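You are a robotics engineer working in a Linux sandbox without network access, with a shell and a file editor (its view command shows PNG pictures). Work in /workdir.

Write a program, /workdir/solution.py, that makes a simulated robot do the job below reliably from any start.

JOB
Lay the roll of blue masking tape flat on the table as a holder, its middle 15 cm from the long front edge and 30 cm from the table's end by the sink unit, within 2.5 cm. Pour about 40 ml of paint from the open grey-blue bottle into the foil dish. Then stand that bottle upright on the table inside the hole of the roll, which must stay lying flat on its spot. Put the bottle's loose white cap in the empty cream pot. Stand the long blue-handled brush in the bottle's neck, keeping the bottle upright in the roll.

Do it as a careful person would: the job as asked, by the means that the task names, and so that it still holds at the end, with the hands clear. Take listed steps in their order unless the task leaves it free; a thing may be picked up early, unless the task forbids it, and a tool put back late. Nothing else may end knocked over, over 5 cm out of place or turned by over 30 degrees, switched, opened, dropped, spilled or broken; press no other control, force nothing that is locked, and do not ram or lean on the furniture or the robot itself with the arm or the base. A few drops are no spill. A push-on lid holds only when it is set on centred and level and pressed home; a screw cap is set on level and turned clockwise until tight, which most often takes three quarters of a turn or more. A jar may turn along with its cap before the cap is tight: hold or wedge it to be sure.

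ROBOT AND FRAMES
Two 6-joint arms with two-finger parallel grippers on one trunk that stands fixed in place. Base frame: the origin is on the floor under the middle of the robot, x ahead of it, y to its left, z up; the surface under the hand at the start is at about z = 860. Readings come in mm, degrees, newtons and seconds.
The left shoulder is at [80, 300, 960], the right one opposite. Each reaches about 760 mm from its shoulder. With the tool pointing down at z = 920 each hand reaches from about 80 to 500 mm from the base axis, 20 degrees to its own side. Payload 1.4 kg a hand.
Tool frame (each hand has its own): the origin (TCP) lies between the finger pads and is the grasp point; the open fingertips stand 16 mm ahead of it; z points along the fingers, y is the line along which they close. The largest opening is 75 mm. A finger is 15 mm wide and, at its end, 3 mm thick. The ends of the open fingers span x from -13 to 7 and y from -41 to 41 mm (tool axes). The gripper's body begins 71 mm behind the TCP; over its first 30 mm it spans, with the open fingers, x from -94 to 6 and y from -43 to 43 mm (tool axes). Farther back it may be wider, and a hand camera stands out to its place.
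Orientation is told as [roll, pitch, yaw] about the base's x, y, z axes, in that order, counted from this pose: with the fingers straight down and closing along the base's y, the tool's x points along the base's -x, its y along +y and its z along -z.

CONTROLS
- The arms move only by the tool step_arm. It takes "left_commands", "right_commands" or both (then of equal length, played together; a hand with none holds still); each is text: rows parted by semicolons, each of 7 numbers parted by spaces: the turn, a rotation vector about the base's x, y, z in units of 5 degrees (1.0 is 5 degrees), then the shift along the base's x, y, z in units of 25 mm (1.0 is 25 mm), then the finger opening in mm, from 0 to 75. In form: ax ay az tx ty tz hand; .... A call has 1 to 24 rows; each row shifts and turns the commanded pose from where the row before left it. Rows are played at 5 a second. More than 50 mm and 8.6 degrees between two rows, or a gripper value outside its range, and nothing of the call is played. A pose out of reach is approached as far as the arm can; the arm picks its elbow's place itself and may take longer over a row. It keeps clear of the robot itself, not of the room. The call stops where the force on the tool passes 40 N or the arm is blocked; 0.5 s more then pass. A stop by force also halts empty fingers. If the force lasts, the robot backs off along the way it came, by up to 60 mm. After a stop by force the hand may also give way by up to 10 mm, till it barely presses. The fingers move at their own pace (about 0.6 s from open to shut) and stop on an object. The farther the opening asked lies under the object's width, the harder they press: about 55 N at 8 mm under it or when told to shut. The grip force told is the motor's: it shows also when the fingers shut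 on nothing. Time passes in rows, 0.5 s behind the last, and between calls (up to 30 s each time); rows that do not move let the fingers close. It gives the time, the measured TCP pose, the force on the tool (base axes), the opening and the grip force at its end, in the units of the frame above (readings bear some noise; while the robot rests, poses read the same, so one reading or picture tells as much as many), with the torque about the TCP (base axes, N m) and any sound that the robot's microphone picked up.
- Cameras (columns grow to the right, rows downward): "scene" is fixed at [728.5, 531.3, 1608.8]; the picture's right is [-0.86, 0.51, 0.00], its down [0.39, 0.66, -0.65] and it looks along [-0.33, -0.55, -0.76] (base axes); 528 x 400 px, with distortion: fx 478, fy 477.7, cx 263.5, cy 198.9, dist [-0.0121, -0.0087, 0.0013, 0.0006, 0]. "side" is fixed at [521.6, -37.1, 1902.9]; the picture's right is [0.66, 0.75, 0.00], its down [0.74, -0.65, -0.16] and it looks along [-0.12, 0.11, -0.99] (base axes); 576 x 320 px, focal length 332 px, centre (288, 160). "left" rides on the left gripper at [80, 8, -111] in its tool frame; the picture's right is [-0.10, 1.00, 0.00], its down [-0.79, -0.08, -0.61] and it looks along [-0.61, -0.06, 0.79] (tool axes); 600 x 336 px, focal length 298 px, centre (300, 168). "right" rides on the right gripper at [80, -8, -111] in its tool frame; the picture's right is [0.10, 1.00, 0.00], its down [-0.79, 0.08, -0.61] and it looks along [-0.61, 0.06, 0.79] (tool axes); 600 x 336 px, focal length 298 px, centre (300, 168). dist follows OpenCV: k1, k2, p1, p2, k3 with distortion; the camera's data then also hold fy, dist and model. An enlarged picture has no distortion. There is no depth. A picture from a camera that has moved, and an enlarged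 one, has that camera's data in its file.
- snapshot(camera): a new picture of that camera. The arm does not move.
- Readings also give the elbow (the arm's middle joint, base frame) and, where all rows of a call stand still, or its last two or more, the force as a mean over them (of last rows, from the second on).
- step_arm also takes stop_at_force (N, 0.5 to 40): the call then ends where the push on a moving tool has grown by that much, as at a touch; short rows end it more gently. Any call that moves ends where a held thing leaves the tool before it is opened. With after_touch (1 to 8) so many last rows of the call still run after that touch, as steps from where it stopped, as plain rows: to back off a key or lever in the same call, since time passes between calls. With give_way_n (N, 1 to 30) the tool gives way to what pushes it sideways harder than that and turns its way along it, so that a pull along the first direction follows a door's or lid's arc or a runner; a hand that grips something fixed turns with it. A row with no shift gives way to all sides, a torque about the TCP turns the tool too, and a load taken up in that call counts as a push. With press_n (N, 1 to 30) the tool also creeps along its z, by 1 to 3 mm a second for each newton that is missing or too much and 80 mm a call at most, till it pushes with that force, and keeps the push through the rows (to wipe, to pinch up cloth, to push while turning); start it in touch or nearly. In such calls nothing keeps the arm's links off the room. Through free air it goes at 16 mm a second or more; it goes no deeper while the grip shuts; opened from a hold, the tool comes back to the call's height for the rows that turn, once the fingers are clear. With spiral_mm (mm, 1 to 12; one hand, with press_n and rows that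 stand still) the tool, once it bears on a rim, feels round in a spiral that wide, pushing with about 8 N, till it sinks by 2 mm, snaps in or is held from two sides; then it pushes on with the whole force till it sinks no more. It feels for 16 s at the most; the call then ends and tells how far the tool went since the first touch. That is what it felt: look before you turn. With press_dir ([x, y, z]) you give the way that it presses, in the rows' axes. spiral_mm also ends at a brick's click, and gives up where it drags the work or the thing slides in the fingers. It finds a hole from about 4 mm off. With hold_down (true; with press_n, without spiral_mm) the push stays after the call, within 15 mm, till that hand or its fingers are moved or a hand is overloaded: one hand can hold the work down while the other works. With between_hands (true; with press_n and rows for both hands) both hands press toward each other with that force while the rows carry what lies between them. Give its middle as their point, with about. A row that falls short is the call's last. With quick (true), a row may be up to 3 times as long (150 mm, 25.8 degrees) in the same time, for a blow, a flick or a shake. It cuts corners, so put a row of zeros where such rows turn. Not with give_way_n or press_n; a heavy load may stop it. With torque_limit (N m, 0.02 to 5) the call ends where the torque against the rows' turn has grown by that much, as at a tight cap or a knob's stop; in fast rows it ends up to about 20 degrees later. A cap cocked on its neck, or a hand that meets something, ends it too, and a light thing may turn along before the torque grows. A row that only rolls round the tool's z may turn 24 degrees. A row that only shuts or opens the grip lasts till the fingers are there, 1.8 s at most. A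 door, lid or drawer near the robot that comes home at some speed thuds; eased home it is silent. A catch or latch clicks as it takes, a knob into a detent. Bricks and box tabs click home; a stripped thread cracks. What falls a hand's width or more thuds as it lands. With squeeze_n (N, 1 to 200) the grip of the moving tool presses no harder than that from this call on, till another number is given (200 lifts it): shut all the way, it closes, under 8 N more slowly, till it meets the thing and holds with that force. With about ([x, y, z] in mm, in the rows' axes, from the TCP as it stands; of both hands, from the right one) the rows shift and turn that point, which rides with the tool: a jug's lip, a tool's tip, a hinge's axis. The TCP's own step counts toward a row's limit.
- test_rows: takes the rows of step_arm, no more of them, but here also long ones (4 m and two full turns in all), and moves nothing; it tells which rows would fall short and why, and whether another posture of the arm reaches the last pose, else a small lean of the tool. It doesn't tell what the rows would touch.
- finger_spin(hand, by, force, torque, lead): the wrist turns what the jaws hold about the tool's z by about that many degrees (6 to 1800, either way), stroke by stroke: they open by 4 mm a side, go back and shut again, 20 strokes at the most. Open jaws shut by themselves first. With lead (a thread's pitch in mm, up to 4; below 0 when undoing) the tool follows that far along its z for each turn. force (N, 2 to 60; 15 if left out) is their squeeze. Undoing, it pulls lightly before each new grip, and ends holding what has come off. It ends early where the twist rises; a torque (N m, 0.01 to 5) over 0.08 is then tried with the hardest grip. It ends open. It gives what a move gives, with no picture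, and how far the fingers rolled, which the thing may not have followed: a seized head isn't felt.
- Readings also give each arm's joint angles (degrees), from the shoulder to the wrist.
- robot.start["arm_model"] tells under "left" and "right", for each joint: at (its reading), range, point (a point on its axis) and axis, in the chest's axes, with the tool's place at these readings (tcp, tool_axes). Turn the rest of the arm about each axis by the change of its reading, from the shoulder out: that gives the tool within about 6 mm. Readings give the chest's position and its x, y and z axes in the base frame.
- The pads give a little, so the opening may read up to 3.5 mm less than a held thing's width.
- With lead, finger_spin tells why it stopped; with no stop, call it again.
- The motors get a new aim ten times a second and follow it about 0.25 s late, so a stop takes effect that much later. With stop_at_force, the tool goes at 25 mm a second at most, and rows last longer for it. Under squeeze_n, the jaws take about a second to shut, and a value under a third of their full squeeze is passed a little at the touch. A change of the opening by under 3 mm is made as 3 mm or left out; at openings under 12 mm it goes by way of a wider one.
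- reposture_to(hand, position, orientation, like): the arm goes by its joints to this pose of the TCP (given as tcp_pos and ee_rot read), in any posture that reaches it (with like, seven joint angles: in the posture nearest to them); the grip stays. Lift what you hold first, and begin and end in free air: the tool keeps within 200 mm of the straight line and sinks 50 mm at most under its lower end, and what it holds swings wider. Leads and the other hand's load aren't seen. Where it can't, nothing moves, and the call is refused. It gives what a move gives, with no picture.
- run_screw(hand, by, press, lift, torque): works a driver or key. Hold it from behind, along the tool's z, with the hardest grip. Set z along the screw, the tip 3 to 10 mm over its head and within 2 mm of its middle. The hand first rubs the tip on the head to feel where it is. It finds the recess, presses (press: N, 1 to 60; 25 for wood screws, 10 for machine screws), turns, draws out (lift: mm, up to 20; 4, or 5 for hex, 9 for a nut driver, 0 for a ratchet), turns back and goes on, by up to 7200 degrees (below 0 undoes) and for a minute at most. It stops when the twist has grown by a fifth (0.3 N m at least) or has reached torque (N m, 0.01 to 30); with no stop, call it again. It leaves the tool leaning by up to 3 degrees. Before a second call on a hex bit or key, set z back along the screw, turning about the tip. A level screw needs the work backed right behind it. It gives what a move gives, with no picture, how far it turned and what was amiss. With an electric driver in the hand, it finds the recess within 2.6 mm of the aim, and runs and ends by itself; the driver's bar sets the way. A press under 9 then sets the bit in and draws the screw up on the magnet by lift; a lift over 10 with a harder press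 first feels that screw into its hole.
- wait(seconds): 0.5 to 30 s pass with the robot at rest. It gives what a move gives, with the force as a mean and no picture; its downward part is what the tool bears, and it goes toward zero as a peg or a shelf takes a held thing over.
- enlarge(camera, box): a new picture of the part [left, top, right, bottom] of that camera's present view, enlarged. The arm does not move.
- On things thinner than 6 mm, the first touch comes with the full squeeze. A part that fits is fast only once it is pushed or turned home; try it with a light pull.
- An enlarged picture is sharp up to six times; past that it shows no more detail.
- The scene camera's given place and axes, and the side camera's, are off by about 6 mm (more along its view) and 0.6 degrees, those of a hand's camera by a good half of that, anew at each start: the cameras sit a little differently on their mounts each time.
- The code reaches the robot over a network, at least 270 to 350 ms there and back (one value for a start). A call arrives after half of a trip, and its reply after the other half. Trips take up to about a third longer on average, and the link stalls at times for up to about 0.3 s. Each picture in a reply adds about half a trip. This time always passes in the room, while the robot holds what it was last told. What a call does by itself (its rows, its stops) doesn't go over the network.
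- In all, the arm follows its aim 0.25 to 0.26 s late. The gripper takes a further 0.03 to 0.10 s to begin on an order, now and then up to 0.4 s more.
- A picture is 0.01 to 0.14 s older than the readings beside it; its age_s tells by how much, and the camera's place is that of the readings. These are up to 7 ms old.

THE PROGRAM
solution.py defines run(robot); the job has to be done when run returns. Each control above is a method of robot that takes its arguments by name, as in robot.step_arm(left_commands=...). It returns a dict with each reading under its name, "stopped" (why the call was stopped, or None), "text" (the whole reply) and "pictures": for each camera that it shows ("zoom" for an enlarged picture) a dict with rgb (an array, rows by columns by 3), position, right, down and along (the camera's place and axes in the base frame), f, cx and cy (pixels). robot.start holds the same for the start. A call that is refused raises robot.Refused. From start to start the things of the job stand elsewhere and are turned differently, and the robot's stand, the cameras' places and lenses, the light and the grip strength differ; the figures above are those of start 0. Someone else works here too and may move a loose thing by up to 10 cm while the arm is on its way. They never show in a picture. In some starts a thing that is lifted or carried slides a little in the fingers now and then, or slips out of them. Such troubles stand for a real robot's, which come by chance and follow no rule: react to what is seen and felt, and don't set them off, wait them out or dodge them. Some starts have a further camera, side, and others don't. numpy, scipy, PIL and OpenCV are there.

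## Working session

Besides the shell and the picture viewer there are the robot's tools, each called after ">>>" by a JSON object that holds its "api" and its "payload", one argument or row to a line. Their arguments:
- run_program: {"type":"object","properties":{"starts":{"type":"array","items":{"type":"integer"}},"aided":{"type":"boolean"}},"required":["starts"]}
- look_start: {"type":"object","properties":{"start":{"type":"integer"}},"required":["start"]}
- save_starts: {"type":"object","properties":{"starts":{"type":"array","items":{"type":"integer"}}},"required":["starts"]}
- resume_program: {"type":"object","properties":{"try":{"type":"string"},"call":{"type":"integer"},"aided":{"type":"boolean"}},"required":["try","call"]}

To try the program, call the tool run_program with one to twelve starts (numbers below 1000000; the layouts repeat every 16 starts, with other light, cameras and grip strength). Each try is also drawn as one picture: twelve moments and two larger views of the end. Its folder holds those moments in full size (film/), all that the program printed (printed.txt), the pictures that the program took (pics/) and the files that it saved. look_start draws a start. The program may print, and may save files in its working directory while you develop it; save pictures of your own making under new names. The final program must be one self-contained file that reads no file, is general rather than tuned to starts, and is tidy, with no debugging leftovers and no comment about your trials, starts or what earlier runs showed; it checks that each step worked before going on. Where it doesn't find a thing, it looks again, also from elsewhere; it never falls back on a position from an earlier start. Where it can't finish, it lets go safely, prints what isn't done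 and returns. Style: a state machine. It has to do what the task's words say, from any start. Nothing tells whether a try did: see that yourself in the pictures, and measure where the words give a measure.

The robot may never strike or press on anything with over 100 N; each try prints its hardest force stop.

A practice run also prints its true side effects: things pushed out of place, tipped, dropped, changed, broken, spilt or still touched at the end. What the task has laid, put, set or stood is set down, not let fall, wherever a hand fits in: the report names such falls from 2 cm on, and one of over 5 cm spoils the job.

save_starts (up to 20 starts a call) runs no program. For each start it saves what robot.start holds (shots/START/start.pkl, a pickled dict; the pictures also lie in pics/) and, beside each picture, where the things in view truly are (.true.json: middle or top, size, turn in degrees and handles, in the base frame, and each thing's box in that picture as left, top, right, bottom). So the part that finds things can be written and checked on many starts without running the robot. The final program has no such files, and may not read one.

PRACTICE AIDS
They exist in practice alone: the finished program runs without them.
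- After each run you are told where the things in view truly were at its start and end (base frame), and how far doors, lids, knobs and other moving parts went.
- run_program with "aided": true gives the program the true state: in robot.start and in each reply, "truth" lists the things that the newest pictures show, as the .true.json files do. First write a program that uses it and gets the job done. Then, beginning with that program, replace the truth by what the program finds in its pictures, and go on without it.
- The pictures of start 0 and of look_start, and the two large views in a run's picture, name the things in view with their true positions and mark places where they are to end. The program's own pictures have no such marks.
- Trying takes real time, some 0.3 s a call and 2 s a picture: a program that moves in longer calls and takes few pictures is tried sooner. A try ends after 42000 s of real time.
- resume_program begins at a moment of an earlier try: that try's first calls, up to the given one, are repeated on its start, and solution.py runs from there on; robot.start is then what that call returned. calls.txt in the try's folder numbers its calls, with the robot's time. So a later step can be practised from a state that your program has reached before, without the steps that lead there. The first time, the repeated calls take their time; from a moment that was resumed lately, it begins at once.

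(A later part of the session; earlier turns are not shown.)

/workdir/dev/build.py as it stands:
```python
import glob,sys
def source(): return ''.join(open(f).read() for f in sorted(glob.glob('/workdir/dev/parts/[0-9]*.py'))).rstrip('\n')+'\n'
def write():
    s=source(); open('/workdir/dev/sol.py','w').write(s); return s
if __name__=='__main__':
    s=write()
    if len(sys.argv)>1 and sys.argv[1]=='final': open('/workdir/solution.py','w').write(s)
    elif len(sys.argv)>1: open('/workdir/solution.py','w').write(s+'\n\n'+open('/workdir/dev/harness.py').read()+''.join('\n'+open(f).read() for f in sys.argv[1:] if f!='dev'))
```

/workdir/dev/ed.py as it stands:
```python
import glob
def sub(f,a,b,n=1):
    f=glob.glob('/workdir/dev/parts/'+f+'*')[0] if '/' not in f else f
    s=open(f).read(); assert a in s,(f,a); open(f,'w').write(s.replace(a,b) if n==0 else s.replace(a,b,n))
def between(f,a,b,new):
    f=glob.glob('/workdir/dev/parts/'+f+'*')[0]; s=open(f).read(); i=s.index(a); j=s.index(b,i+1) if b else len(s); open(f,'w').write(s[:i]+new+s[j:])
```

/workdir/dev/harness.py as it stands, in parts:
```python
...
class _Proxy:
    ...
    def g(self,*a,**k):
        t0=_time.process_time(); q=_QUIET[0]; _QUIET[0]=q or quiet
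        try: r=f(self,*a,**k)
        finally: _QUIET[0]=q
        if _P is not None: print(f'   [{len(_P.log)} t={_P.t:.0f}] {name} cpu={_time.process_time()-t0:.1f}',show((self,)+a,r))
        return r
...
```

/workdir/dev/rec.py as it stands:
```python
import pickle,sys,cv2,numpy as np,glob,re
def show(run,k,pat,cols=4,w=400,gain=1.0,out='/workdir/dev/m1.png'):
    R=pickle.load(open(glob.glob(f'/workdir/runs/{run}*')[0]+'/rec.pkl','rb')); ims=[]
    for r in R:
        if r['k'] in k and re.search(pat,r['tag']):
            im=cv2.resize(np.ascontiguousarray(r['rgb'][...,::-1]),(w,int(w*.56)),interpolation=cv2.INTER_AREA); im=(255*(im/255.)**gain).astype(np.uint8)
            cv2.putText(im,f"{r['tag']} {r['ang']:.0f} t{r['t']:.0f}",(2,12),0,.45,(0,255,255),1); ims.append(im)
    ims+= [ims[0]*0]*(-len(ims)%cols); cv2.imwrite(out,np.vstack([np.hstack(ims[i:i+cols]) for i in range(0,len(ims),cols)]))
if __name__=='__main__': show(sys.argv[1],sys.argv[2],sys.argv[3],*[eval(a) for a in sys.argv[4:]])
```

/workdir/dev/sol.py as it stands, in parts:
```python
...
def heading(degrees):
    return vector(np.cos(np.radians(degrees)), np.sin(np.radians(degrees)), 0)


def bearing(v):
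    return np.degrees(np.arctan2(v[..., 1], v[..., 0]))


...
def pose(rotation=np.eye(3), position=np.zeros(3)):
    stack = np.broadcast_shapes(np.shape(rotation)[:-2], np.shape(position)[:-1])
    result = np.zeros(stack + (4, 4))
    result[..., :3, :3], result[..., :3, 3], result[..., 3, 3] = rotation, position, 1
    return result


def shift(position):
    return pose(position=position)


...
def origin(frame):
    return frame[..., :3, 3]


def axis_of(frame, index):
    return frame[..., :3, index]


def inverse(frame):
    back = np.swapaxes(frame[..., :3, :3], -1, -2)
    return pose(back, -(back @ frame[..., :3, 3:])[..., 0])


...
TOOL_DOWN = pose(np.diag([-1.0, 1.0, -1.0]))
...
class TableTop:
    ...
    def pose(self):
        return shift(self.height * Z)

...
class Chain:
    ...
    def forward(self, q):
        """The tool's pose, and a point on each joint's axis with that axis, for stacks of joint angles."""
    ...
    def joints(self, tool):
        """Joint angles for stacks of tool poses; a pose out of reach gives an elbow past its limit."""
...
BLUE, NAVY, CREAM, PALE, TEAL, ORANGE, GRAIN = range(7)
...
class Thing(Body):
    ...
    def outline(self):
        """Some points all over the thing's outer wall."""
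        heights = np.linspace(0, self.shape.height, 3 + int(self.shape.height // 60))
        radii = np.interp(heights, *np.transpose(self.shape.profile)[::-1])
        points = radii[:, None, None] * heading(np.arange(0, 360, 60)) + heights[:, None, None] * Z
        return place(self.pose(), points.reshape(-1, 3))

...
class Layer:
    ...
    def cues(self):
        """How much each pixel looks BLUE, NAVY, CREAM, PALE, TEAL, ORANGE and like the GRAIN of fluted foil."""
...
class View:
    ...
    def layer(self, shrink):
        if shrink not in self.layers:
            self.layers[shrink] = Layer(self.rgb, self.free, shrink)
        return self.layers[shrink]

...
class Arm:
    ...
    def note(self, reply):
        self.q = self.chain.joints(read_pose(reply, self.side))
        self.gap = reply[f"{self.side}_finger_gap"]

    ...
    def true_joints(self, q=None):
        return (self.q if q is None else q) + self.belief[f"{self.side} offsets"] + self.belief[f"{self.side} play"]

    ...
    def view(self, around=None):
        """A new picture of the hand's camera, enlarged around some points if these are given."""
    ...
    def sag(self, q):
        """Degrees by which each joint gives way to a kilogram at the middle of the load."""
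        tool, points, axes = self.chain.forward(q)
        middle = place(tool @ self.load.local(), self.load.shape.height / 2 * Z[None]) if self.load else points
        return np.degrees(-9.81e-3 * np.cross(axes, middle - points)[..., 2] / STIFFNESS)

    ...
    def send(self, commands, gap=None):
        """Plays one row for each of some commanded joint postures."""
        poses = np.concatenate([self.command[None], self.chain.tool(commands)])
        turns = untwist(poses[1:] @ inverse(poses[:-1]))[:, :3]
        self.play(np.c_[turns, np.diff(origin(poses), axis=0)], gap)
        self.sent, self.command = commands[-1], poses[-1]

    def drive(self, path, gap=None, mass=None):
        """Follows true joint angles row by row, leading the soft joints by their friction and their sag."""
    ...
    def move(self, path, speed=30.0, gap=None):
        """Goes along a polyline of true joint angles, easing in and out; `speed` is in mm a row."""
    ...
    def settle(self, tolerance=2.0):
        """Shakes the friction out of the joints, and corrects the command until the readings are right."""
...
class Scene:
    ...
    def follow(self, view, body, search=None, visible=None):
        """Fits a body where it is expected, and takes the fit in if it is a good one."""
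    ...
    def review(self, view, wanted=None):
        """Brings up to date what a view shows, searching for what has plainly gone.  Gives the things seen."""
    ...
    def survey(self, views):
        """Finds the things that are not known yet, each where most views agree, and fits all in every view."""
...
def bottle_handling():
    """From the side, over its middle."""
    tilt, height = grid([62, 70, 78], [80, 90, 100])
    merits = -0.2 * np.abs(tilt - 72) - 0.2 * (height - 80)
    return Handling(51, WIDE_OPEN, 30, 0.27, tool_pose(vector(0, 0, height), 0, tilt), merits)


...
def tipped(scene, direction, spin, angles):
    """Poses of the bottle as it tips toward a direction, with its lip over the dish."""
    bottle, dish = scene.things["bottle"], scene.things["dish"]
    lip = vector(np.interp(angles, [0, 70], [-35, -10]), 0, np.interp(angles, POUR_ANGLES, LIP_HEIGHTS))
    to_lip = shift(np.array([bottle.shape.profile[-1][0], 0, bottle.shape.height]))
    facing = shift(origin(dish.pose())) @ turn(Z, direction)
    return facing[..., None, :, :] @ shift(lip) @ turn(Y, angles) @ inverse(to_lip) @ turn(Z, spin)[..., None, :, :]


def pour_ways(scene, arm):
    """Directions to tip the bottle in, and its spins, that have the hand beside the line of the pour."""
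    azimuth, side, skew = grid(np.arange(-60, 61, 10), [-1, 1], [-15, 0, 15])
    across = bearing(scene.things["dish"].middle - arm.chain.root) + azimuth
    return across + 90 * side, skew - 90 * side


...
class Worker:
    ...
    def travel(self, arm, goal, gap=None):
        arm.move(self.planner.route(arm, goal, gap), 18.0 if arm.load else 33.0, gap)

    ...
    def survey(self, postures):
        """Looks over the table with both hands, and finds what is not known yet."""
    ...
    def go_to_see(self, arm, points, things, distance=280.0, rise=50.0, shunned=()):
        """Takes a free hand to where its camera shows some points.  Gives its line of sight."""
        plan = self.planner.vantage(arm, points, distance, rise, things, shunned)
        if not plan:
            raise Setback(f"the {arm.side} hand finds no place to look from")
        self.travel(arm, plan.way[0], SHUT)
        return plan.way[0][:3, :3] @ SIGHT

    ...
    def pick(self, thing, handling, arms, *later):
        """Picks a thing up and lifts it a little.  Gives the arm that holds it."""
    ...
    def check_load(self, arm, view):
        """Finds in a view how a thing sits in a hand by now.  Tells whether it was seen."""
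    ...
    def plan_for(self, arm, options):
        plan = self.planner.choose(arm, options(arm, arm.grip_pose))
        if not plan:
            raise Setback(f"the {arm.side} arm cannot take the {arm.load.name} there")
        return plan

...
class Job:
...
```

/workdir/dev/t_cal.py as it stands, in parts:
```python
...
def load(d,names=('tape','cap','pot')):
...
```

View /workdir/dev/m1.png

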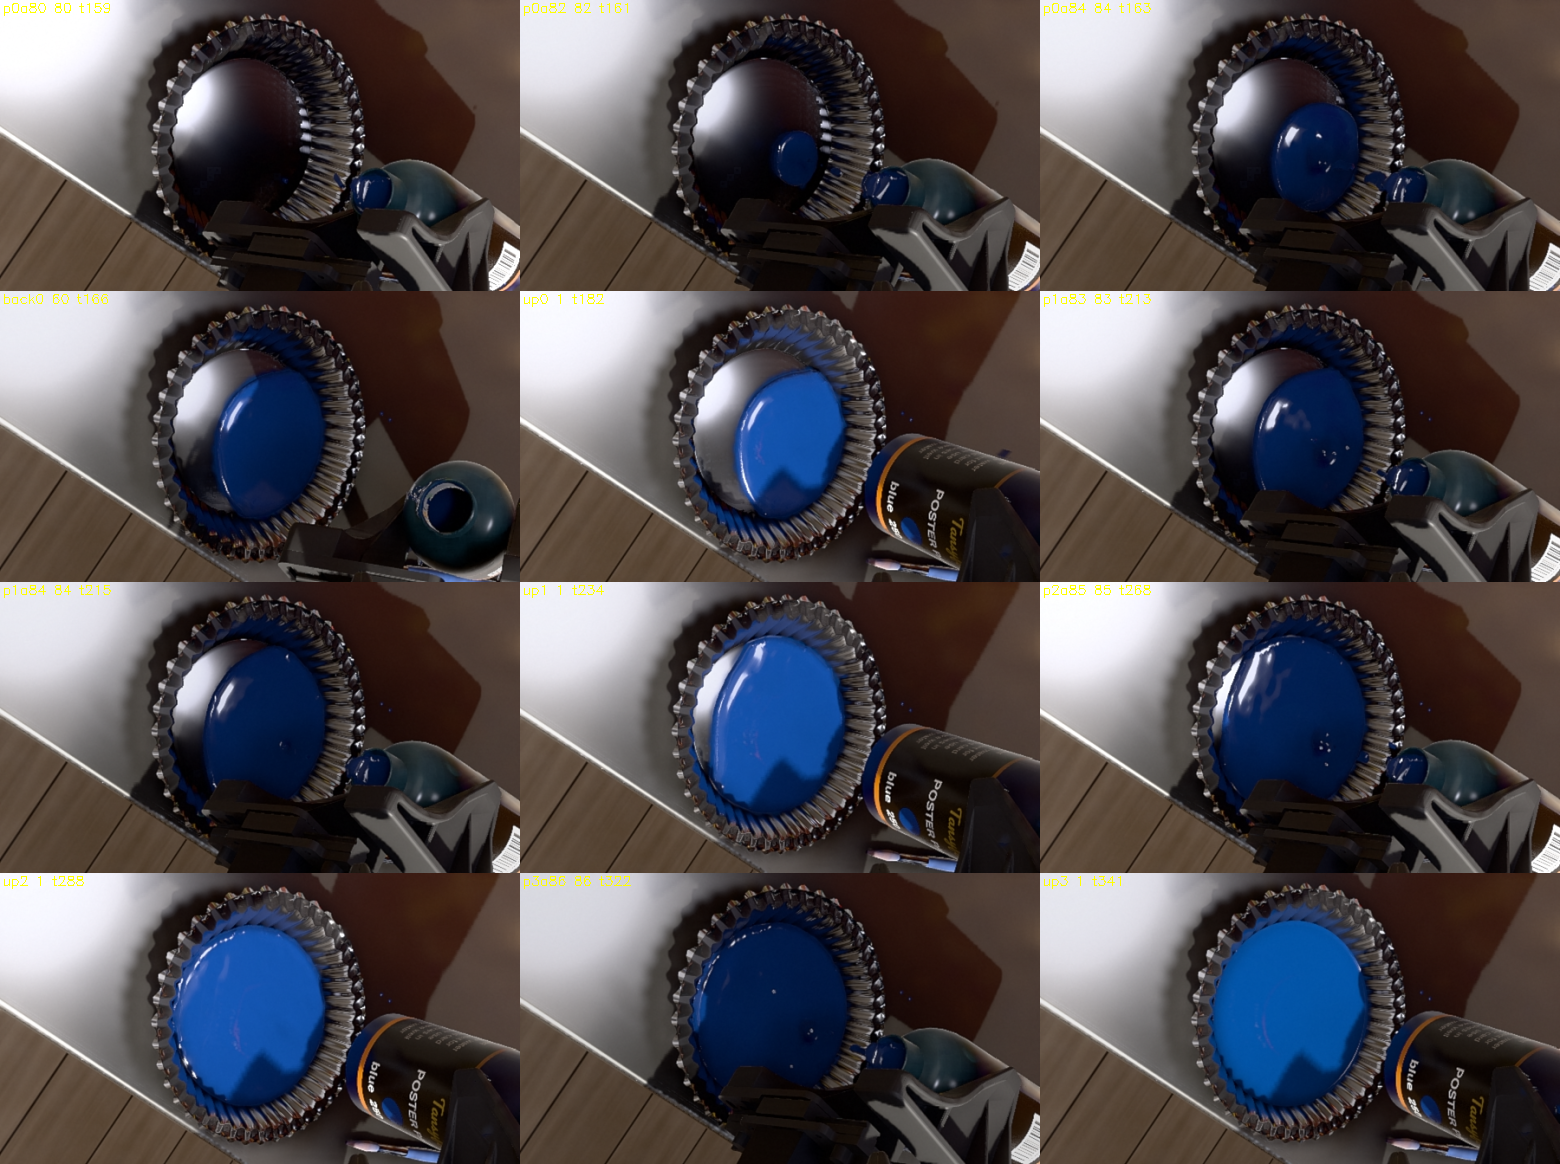

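```bash
cd /workdir; awk '$2>115' runs/012_start5/calls.txt | awk '{printf "%s:%s:%s ",$1,$2,substr($4,1,2)}' ; cat > dev/dump.py <<'EOF'
import numpy as np
def run(robot):
    robot.step_arm(right_commands=';'.join(['0 0 0 0 -0.7 0.15 0']*10))
    a=np.radians(195); r=f'{np.cos(a):.4f} {np.sin(a):.4f} 0 0 0 -0.05 0'
    x=robot.step_arm(right_commands=';'.join([r]*23))
    robot.wait(seconds=30); x=robot.wait(seconds=30)
    print(x['right_ee_rot'],x['right_joint angles'],x['right_tcp_pos'])
EOF
cp dev/dump.py solution.py
```

```text
41:118.9:st 42:119.2:sn 43:119.9:en 44:120.5:en 45:121.0:sn 46:124.4:st 47:127.7:st 48:130.9:st 49:134.1:st 50:138.6:st 51:143.0:st 52:146.3:st 53:146.6:en 54:147.1:en 55:147.6:sn 56:150.4:st 57:150.8:en 58:152.2:st 59:152.5:en 60:153.9:st 61:154.3:en 62:155.7:st 63:156.0:en 64:157.4:st 65:157.8:en 66:159.2:st 67:159.6:en 68:161.0:st 69:161.3:en 70:162.7:st 71:163.1:en 72:166.1:st 73:166.4:en 74:171.4:wa 75:171.8:en 76:172.3:en 77:172.8:sn 78:177.4:st 79:181.9:st 80:182.2:en 81:182.7:en 82:183.2:sn 83:186.6:st 84:189.9:st 85:193.1:st 86:196.4:st 87:200.8:st 88:205.3:st 89:209.3:st 90:209.7:en 91:211.1:st 92:211.4:en 93:212.9:st 94:213.2:en 95:214.7:st 96:215.0:en 97:218.0:st 98:218.4:en 99:223.4:wa 100:223.7:en 101:224.2:en 102:224.8:sn 103:229.4:st 104:233.8:st 105:234.2:en 106:234.7:en 107:235.1:sn 108:238.6:st 109:241.8:st 110:245.1:st 111:248.3:st 112:252.8:st 113:257.2:st 114:261.2:st 115:261.6:en 116:263.0:st 117:263.4:en 118:264.8:st 119:265.1:en 120:266.6:st 121:266.9:en 122:268.3:st 123:268.7:en 124:271.7:st 125:272.0:en 126:277.2:wa 127:277.5:en 128:278.0:en 129:278.5:sn 130:283.1:st 131:287.6:st 132:287.9:en 133:288.4:en 134:288.9:sn 135:292.4:st 136:295.6:st 137:298.9:st 138:302.1:st 139:306.6:st 140:311.0:st 141:315.1:st 142:315.4:en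 143:316.8:st 144:317.1:en 145:318.6:st 146:318.9:en 147:320.4:st 148:320.7:en 149:322.1:st 150:322.5:en 151:325.5:st 152:325.8:en 153:330.9:wa 154:331.2:en 155:331.7:en 156:332.2:sn 157:336.8:st 158:341.3:st 159:341.6:en 160:342.1:en 161:342.6:sn 162:346.2:st 163:349.4:st 164:352.7:st 165:355.9:st 166:360.4:st 167:364.9:st 168:369.4:st 169:373.8:st 
```

>>> {"api": "resume_program", "payload": {
  "try": "012_start5",
  "call": 49,
  "aided": true
}}

```text
start 5: the simulator could not run this start; take another
```

```bash
cd /workdir; ls -t runs | head -3; ls runs/013* 2>/dev/null; cat runs/013*/printed.txt 2>/dev/null; df -h . | tail -1; free -m
```

```text
013_start5
012_start5
011_start3
printed.txt
solution.py
/dev/vda        252G  2.1G   80G   3% /
               total        used        free      shared  buff/cache   available
Mem:            3984         289        3780          13          78        3695
Swap:              0           0           0
```

>>> {"api": "resume_program", "payload": {
  "try": "012_start5",
  "call": 49
}}

```text
start 5: the simulator could not run this start; take another
```

```bash
ls -t /workdir/runs | head -2
```

```text
014_start5
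013_start5
```

```bash
cd /workdir/dev
python - <<'EOF'
from ed import *
sub('70','np.interp(angles, [0, 70], [-35, -10])','np.interp(angles, [0, 45, 80], [0, 15, 8])')
EOF
cat > exp4.py <<'EOF'
def main(robot):
    job=Job(robot); w=job.worker; sc=job.scene; job.survey(); bottle,dish=job.bottle,job.dish
    opts=partial(to_pour,sc)
    arm=w.pick(bottle,bottle_handling(),[w.right],opts); left=w.left
    w.check_load(arm,arm.view())
    plan=w.plan_for(arm,opts); w.travel(arm,plan.way[0]); arm.settle()
    d,s=(v[plan.index] for v in pour_ways(sc,arm)); print('dir',d,s); s=s-bearing(axis_of(arm.grip_pose,2))
    OFF=[np.eye(4)]
    def Q(a): return arm.chain.joints(OFF[0]@tipped(sc,d,s,np.array(a,float))@arm.grip_pose)
    qw=arm.chain.joints(shift(-80*heading(d))@plan.way[0]); cw=qw-arm.true_joints(np.zeros(6))-arm.mass*arm.sag(qw)
    arm.move(qw[None],15)
    w.go_to_see(left,dish.outline(),[dish],300,55)
    sc.review(left.view(),dish); sc.follow(left.view(dish.outline()),dish)
    REC=[]; W=[]; rng=np.random.default_rng(0)
    def shot(tag):
        v=left.view(dish.outline()); ang=np.degrees(np.arccos(axis_of(bottle.pose(),2)[2]))
        REC.append(dict(tag=tag,k='d',rgb=v.rgb,cam=v.pose(),f=v.focal,c=v.centre,dish=dish.pose(),bottle=bottle.pose(),t=robot.t,ang=ang))
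        blue=(v.layer(2).cues[...,BLUE]>.5).mean(); print('  ',tag,f't={robot.t:.1f} ang={ang:.1f} blue={blue:.3f}'); _pickle.dump(REC,open('rec.pkl','wb'))
        return blue
    def weigh(tag,n=4):
        arm.move(qw[None],15); shot(tag)
        T=arm.chain.tool(cw); before=inverse(arm.command)@arm.chain.tool(arm.sent)
        r=robot.reposture_to(hand='right',position=origin(T).tolist(),orientation=Rotation.from_matrix((T@inverse(TOOL_DOWN))[:3,:3]).as_euler('xyz',degrees=True).tolist(),like=robot.log[-2][2]['right_joint angles']); arm.command=T; arm.note(r)
        e=[]
        for k in range(2*n):
            sg=1-2*(k%2); c=cw+[0,0,0,rng.uniform(-.3,.3),0,0]
            arm.send(c+sg*np.outer([1,1,.75,.5,.25,0,0,0,0],[0,-1.2,-1.4,2.5,0,0])); r=robot.log[-1][2]
            tool,pts,ax=arm.chain.forward(arm.q); F=np.array(r['right_ft_force']); M=np.array(r['right_ft_torque'])
            tq=np.sum(ax*(M+np.cross((origin(tool)-pts)/1000,F)),1)
            e.append(np.r_[arm.q-c,tq]); W.append(dict(tag=tag,sg=sg,c=c,q=arm.q,tq=tq,r=r,sag=arm.sag(qw)))
        e=np.array(e); g=arm.sag(qw); p=(e[::2]+e[1::2])/2
        print(tag,'g by J2,J3,J4',(1000*p[:,1:4]/g[1:4]).mean(0).round(),'J4',(1000*p[:,3]/g[3]).round(),'tq4',(p[:,9]/np.radians(g[3])*100).round()); _pickle.dump(W,open('w.pkl','wb'))
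    weigh('up_a'); weigh('up_b')
    a=72.
    for pulse in range(6):
        arm.move(Q([0,20,40,60,a]),15); b0=shot(f'p{pulse}a{a:.0f}')
        for k in range(14):
            a+=1.5 if pulse==0 else 1; arm.drive(Q([a,a]))
            if shot(f'p{pulse}a{a:.0f}')>b0+.008 or (pulse>0 and k>=3): break
        arm.move(Q([60]),25); arm.move(Q([40,20,0]),15); weigh(f'up{pulse}'); a-=3
    OFF[0]=shift(-170*heading(d)); arm.move(Q([0,20,40,60,a+3]),15); arm.move(Q([a+8]),2); robot.wait(seconds=3); arm.move(Q([60,40,20,0]),15); weigh('spilt_a'); weigh('spilt_b')
EOF
python build.py exp4.py
```

```text
(no output)
```

>>> {"api": "run_program", "payload": {
  "starts": [6],
  "aided": true
}}

```text
start 6: the program ran to its end; ended at 116 s after 41 calls; force stops 0; side effects: paint blue is still touched; picture: runs/015_start6/film.png
truly, at the start (base frame, mm): masking tape middle [584.0, 164.0, 872.0], turned 163.0 degrees; steel table top [880.0, -350.0, 860.0], turned -180.0 degrees; paint bottle middle [516.0, -145.0, 933.0], turned 18.0 degrees; foil dish middle [588.0, -272.0, 872.0], turned -89.0 degrees; paint bottle cap middle [500.0, -50.0, 868.0], turned -180.0 degrees; mixing pot middle [637.0, -80.0, 890.0], turned 12.0 degrees; art brush middle [557.0, -448.0, 865.0], turned 126.0 degrees; paint blue top [516.0, -145.0, 864.0], turned 18.0 degrees; glue stick middle [740.0, -370.0, 904.0], turned -90.0 degrees; glue stick cap middle [740.0, -370.0, 943.0], turned -90.0 degrees; blunt pencil middle [758.0, -272.0, 864.0], turned -91.0 degrees; flower painting middle [755.0, 270.0, 860.0], turned -169.0 degrees; blunt pencil middle [771.0, -308.0, 864.0], turned -82.0 degrees; blunt pencil middle [778.0, -241.0, 864.0], turned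 -97.0 degrees; rubber stamp middle [740.0, -470.0, 899.0], turned -102.0 degrees; blank card middle [762.0, -155.0, 860.0], turned -173.0 degrees
truly, at the end (base frame, mm): masking tape middle [584.0, 164.0, 872.0], turned 163.0 degrees; steel table top [880.0, -350.0, 860.0], turned -180.0 degrees; paint bottle middle [520.0, -194.0, 936.0], turned 18.0 degrees; foil dish middle [588.0, -272.0, 872.0], turned -89.0 degrees; paint bottle cap middle [500.0, -50.0, 868.0], turned -180.0 degrees; mixing pot middle [637.0, -80.0, 890.0], turned 12.0 degrees; art brush middle [557.0, -448.0, 865.0], turned 126.0 degrees; paint blue top [510.0, -175.0, 871.0], turned 18.0 degrees; blunt pencil middle [758.0, -272.0, 864.0], turned -91.0 degrees; glue stick cap middle [740.0, -370.0, 943.0], turned -90.0 degrees; blank card middle [762.0, -155.0, 860.0], turned -173.0 degrees; blunt pencil middle [778.0, -241.0, 864.0], turned -97.0 degrees; glue stick middle [740.0, -370.0, 904.0], turned -90.0 degrees; blunt pencil middle [771.0, -308.0, 864.0], turned -82.0 degrees; blank card middle [778.0, -58.0, 860.0], turned 175.0 degrees; rubber stamp middle [740.0, -470.0, 899.0], turned -102.0 degrees
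^^^^^^^^^^^^^^^^^^^^^^^^^^^^^
  File "solution.py", line 946, in send
    self.play(np.c_[turns, np.diff(origin(poses), axis=0)], gap)
    ~~~~~~~~~^^^^^^^^^^^^^^^^^^^^^^^^^^^^^^^^^^^^^^^^^^^^^^^^^^^
  File "solution.py", line 937, in play
    raise Setback(reply["stopped"])
<run_path>.Setback: stopped in row 9 (right hand): the held thing left the tool; the commanded pose is now the measured one

Traceback (most recent call last):
<run_path>.Setback: stopped in row 9 (right hand): the held thing left the tool; the commanded pose is now the measured one
```

```bash
cd /workdir; grep -v '^ ' runs/015_start6/out.txt | cut -c1-170; grep 'blue=' runs/015_start6/out.txt | tr -d ' ' | sed 's/ang=/ /; s/blue=/ /; s/t=/ /' | tr '\n' '|'
```

```text
Traceback (most recent call last):
<run_path>.Setback: stopped in row 9 (right hand): the held thing left the tool; the commanded pose is now the measured one
```

```bash
cd /workdir; sed -n '/best_grip/,$p' runs/015_start6/out.txt | cut -c1-170 | grep -v 'File\|\^\|~'; python - <<'EOF'
import pickle
L=pickle.load(open('/workdir/runs/015_start6/log.pkl','rb'))['log']
for n,k,r in L[-10:]:
    if n=='step_arm': print(r['t'],r['right_tcp_pos'],r['right_ee_rot'],r['right_finger_gap'],r['right_grip_force'],k['right_commands'].count(';')+1)
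print(L[-1][2]['text'])
EOF
```

```text
   [24 t=61] best_grip cpu=0.2 ('bottle', -0.3, ('right', 'at [ 0.  0. 80.] tilt 70 az 0'))
   [25 t=76] travel cpu=0.0 ('right', 'at [ 440. -165.  971.] tilt 70 az 20', [20.0, -10.0, 144.0, -24.0, 92.0, -1.0])
      fit p9 r fingers ok  q=0.81 c=0.81 o=0.81 sh=1.00 m=0.9 d=134 [ 438.7 -164.9  967.8] 
      fit p9 r bottle  ok  q=0.73 c=0.75 o=0.71 sh=0.67 m=0.8 d=209 [ 515.9 -138.2  934.4] ('err', array([-0.1,  6.8,  1.4]))
      fit p9 r tape    BAD q=0.32 c=0.18 o=0.57 sh=1.00 m=1.9 d=467 [579.  169.4 873.7] ('err', array([-5. ,  5.4,  1.7]))
      fit p9 r cap     BAD q=0.00 c=-0.56 o=0.62 sh=0.35 m=0.8 d=254 [498.3 -44.2 869.9] ('err', array([-1.7,  5.8,  1.9]))
      fit p9 r pot     BAD q=0.15 c=0.09 o=0.53 sh=0.26 m=3.0 d=347 [634.5 -71.4 891.4] ('err', array([-2.5,  8.6,  1.4]))
   [29 t=85] settle cpu=0.0 1.0
      fit p10 r fingers ok  q=0.83 c=0.83 o=0.83 sh=1.00 m=0.5 d=133 [ 488.3 -148.3  949.9] 
      fit p10 r bottle  ok  q=0.60 c=0.58 o=0.62 sh=0.69 m=4.5 d=159 [ 515.9 -138.3  934.3] ('err', array([-0.1,  6.7,  1.3]))
      fit p10 r tape    ok  q=0.50 c=0.35 o=0.71 sh=0.69 m=5.6 d=424 [579.3 169.4 873. ] ('err', array([-4.7,  5.4,  1. ]))
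      fit p10 r dish    BAD q=0.00 c=-0.12 o=0.69 sh=0.36 m=1.1 d=231 [ 588.1 -263.3  872.8] ('err', array([0.1, 8.7, 0.8]))
      fit p10 r cap     BAD q=0.00 c=-0.77 o=0.62 sh=0.65 m=5.4 d=205 [498.6 -44.3 869.3] ('err', array([-1.4,  5.7,  1.3]))
   [32 t=90] creep cpu=0.0 [ 1.  -0.9  0.9]
   [33 t=93] grip cpu=0.0 (49.0, 'at [ 518. -139.  942.] tilt 70 az 20')
   [39 t=112] settle cpu=0.0 10.3
      fit p11 r bottle  BAD q=0.18 c=0.11 o=0.38 sh=0.47 m=23.8 d=129 [ 518.  -137.3  970.5] ('err', array([ 8. ,  7.7, 37.5]))
      fit p11 r bottle  BAD q=0.22 c=0.16 o=0.41 sh=0.46 m=5.7 d=129 [ 518.  -137.3  970.5] ('err', array([ 8. ,  7.7, 37.5]))
   [40 t=112] plan_for cpu=0.0 (-10.1, 'at [ 593. -313.  963.] tilt 83 az -20')
   STOPPED call 41 stopped in row 9 (right hand): the held thing left the tool; the commanded pose is now the measured one
Traceback (most recent call last):
<run_path>.Setback: stopped in row 9 (right hand): the held thing left the tool; the commanded pose is now the measured one
90.5 [518.0, -145.3, 939.6] [-1.3, -69.8, 18.9] 74.6 0.0 6
93.3 [519.3, -145.1, 940.2] [-1.3, -69.9, 18.9] 49.0 27.5 4
96.4 [519.5, -144.7, 941.3] [-1.2, -70.1, 18.8] 49.0 26.9 11
99.1 [522.6, -143.9, 979.1] [-0.9, -71.6, 18.6] 47.8 25.9 7
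102.4 [521.5, -142.7, 978.6] [-1.5, -71.6, 19.3] 47.8 24.9 12
105.7 [520.8, -142.4, 978.1] [-2.2, -71.5, 20.3] 47.8 30.9 12
108.9 [520.7, -142.6, 977.9] [-1.6, -71.5, 19.2] 47.8 31.4 12
112.2 [520.6, -142.2, 977.5] [-1.8, -71.7, 19.8] 47.6 31.1 12
116.1 [556.5, -205.0, 997.6] [-4.5, -68.1, 21.6] 20.6 19.6 16
t: 116.1
left_tcp_pos: [279.0, 359.5, 1068.6]
left_ee_rot: [-0.2, -14.5, 15.7]
left_ft_force: [-0.4, -0.2, -0.6]
left_ft_torque: [0.0, -0.02, 0.01]
left_finger_gap: 0.0
left_grip_force: 40.2
left_joint angles: [-15.4, -9.9, 0.0, 92.2, 83.2, 89.9, 0.4]
left_elbow: [34.9, 292.9, 1220.0]
right_tcp_pos: [556.5, -205.0, 997.6]
right_ee_rot: [-4.5, -68.1, 21.6]
right_ft_force: [1.0, 0.3, 0.8]
right_ft_torque: [-0.04, 0.1, -0.01]
right_finger_gap: 20.6
right_grip_force: 19.6
right_joint angles: [8.8, 9.8, 0.0, 115.4, -13.1, 82.7, -4.8]
right_elbow: [124.1, -289.9, 1220.1]
right joints allow a turn about the tool's z of: [120.0, -110.0]
chest position: [-0.0, -0.1, 959.8]
chest axes: [[1.0, 0.0, 0.0], [0.0, 1.0, 0.0], [0.0, 0.0, 1.0]]
stopped in row 9 (right hand): the held thing left the tool; the commanded pose is now the measured one
```

View /workdir/runs/015_start6/film.png

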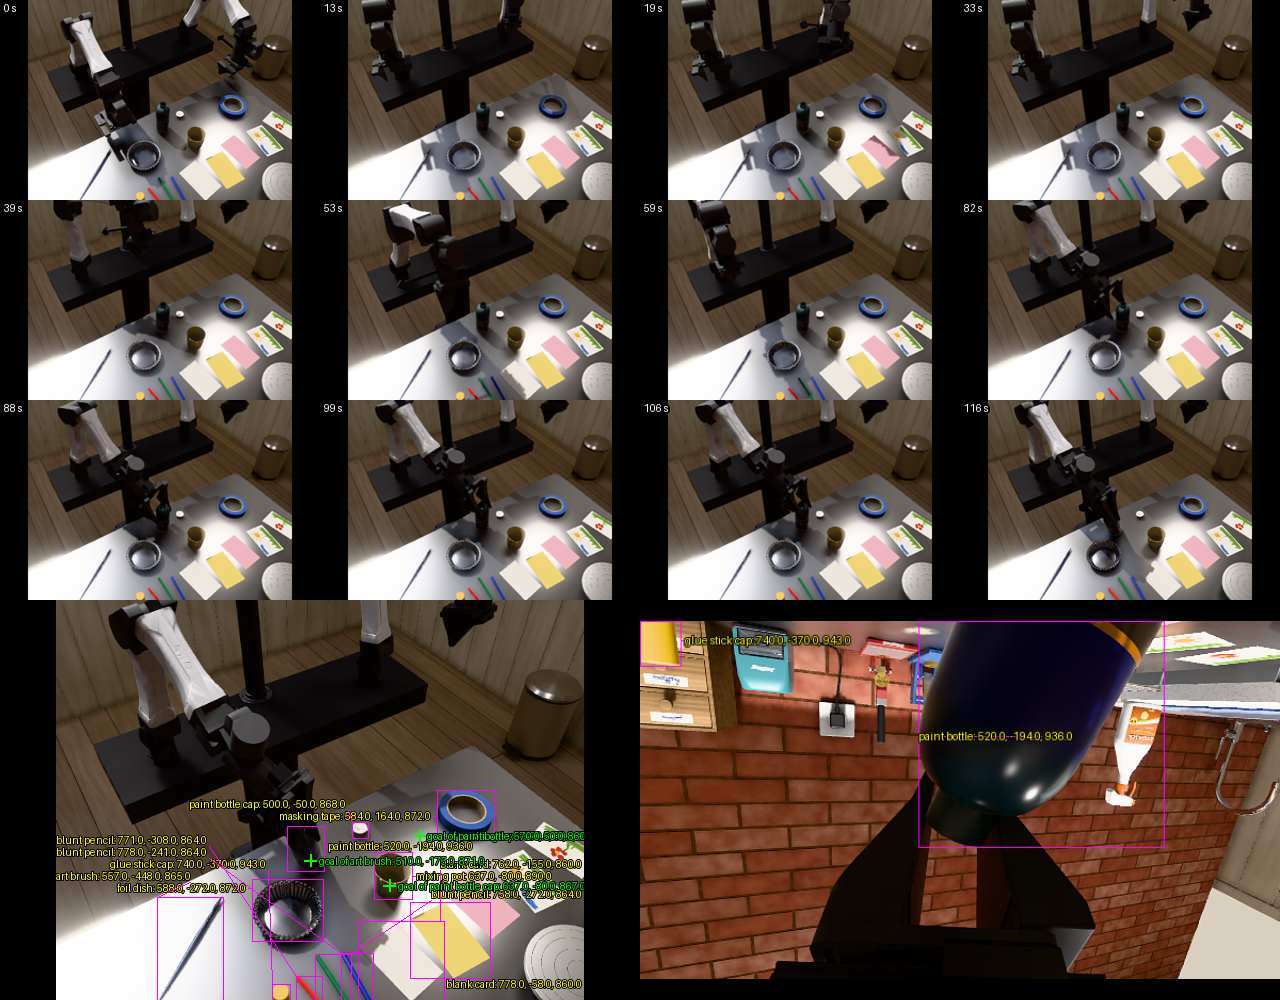

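>>> {"api": "run_program", "payload": {
  "starts": [3],
  "aided": true
}}

```text
start 3: the program ran to its end; ended at 641 s after 270 calls; force stops 0; side effects: spilled 59 ml or g; paint blue is still touched; something was spilt; picture: runs/016_start3/film.png
truly, at the start (base frame, mm): masking tape middle [496.0, 246.0, 872.0], turned 104.0 degrees; steel table top [880.0, -300.0, 860.0], turned -180.0 degrees; paint bottle middle [483.0, -60.0, 933.0], turned -177.0 degrees; foil dish middle [537.0, -220.0, 872.0], turned 9.0 degrees; paint bottle cap middle [500.0, 0.0, 868.0], turned -180.0 degrees; mixing pot middle [651.0, -57.0, 890.0], turned 75.0 degrees; art brush middle [583.0, -337.0, 865.0], turned 173.0 degrees; paint blue top [483.0, -60.0, 864.0], turned -177.0 degrees; glue stick middle [740.0, -320.0, 904.0], turned -90.0 degrees; glue stick cap middle [740.0, -320.0, 943.0], turned -90.0 degrees; flower painting middle [755.0, 320.0, 860.0], turned -169.0 degrees; rubber stamp middle [740.0, -420.0, 899.0], turned -102.0 degrees; blunt pencil middle [758.0, -222.0, 864.0], turned -91.0 degrees; blunt pencil middle [771.0, -258.0, 864.0], turned -82.0 degrees; sun painting middle [770.0, 205.0, 860.0], turned 172.0 degrees; blunt pencil middle [778.0, -191.0, 864.0], turned -97.0 degrees
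truly, at the end (base frame, mm): masking tape middle [496.0, 246.0, 872.0], turned 104.0 degrees; steel table top [880.0, -300.0, 860.0], turned -180.0 degrees; paint bottle middle [557.0, -311.0, 978.0], turned 169.0 degrees; foil dish middle [537.0, -220.0, 872.0], turned 9.0 degrees; paint bottle cap middle [500.0, 0.0, 868.0], turned -180.0 degrees; mixing pot middle [651.0, -57.0, 890.0], turned 75.0 degrees; art brush middle [583.0, -337.0, 865.0], turned 173.0 degrees; paint blue top [563.0, -310.0, 910.0], turned 169.0 degrees; glue stick cap middle [740.0, -320.0, 943.0], turned -90.0 degrees; glue stick middle [740.0, -320.0, 904.0], turned -90.0 degrees; rubber stamp middle [740.0, -420.0, 899.0], turned -102.0 degrees; blunt pencil middle [771.0, -258.0, 864.0], turned -82.0 degrees; blunt pencil middle [758.0, -222.0, 864.0], turned -91.0 degrees; blunt pencil middle [778.0, -191.0, 864.0], turned -97.0 degrees; blank card middle [762.0, -105.0, 860.0], turned -173.0 degrees; wooden plaque middle [760.0, -540.0, 864.0], turned -180.0 degrees
truly, parts that move: ink pad lid turns from 0 (shut) to 115 (open) degrees: -0 at the start, -0 to -0 on the way, -0 at the end
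5.]
up0 g by J2,J3,J4 [232. 194. 221.] J4 [250. 230. 186. 216.] tq4 [188. 299. 280. 299.]
up1 g by J2,J3,J4 [203. 273. 185.] J4 [172. 176. 193. 201.] tq4 [146. 134. 178. 207.]
up2 g by J2,J3,J4 [211. 179. 179.] J4 [162. 169. 178. 207.] tq4 [221. 256. 161. 173.]
up3 g by J2,J3,J4 [193. 249. 159.] J4 [151. 149. 151. 184.] tq4 [206. 246. 242. 160.]
up4 g by J2,J3,J4 [160. 170. 196.] J4 [212. 212. 173. 186.] tq4 [260. 129. 248.  73.]
up5 g by J2,J3,J4 [157. 183. 201.] J4 [206. 211. 200. 186.] tq4 [268. 216. 160. 211.]
spilt_a g by J2,J3,J4 [130. 121. 104.] J4 [ 94. 106. 125.  90.] tq4 [ 64.  45. 156.  88.]
spilt_b g by J2,J3,J4 [ 90. 140.  94.] J4 [101.  64. 103. 108.] tq4 [110. 100. 111. 149.]
```

```bash
cd /workdir
grep -v '^ ' runs/016_start3/out.txt | cut -c1-170; grep 'blue=' runs/016_start3/out.txt | tr -d ' ' | sed 's/ang=/ /; s/blue=/ /; s/t=/ /' | tr '\n' '|'
```

```text
dir 99.39910166558339 -75.0
up_a g by J2,J3,J4 [289. 302. 245.] J4 [244. 242. 233. 260.] tq4 [368. 256. 299. 273.]
up_b g by J2,J3,J4 [269. 314. 246.] J4 [232. 255. 252. 244.] tq4 [242. 265. 290. 295.]
up0 g by J2,J3,J4 [232. 194. 221.] J4 [250. 230. 186. 216.] tq4 [188. 299. 280. 299.]
up1 g by J2,J3,J4 [203. 273. 185.] J4 [172. 176. 193. 201.] tq4 [146. 134. 178. 207.]
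up2 g by J2,J3,J4 [211. 179. 179.] J4 [162. 169. 178. 207.] tq4 [221. 256. 161. 173.]
up3 g by J2,J3,J4 [193. 249. 159.] J4 [151. 149. 151. 184.] tq4 [206. 246. 242. 160.]
up4 g by J2,J3,J4 [160. 170. 196.] J4 [212. 212. 173. 186.] tq4 [260. 129. 248.  73.]
up5 g by J2,J3,J4 [157. 183. 201.] J4 [206. 211. 200. 186.] tq4 [268. 216. 160. 211.]
spilt_a g by J2,J3,J4 [130. 121. 104.] J4 [ 94. 106. 125.  90.] tq4 [ 64.  45. 156.  88.]
spilt_b g by J2,J3,J4 [ 90. 140.  94.] J4 [101.  64. 103. 108.] tq4 [110. 100. 111. 149.]
up_a 124.1 1.8 0.024|up_b 148.8 1.4 0.024|p0a72 185.1 71.5 0.000|p0a74 186.9 73.2 0.000|p0a75 188.8 74.5 0.000|p0a76 190.6 75.9 0.000|p0a78 192.4 77.7 0.000|p0a80 194.2 79.0 0.000|p0a81 196.1 80.8 0.000|p0a82 197.9 82.1 0.000|p0a84 199.8 83.5 0.000|p0a86 201.6 85.0 0.000|p0a87 203.5 86.6 0.001|p0a88 205.5 88.2 0.004|p0a90 207.3 89.7 0.006|p0a92 209.2 91.4 0.011|up0 224.9 2.1 0.164|p1a88 262.1 88.4 0.016|p1a90 264.0 89.4 0.014|p1a90 265.8 90.5 0.014|p1a92 267.7 91.4 0.011|p1a92 269.6 92.4 0.011|up1 285.2 2.3 0.164|p2a90 323.1 89.3 0.015|p2a90 324.9 90.3 0.013|p2a92 326.8 91.7 0.012|p2a92 328.6 92.6 0.010|p2a94 330.5 93.6 0.010|up2 346.3 2.8 0.174|p3a90 384.2 90.3 0.015|p3a92 386.1 91.4 0.014|p3a92 387.9 92.5 0.011|p3a94 389.8 93.4 0.011|p3a94 391.6 94.1 0.011|up3 407.3 2.6 0.174|p4a92 445.0 91.3 0.014|p4a92 446.9 92.6 0.012|p4a94 448.8 93.5 0.010|p4a94 450.6 94.4 0.010|p4a96 452.5 95.4 0.008|up4 468.1 2.6 0.174|p5a92 505.9 92.2 0.012|p5a94 507.7 93.6 0.010|p5a94 509.8 94.3 0.009|p5a96 511.6 95.5 0.009|p5a96 513.5 96.5 0.007|up5 529.2 2.5 0.174|spilt_a 593.6 3.4 0.187|spilt_b 618.1 3.0 0.184|
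```

```bash
cd /workdir/dev
python rec.py 016 d '^up_a|^up[0-5]|p0a8[4-8]|p0a9' 3 520
```

```text
(no output)
```

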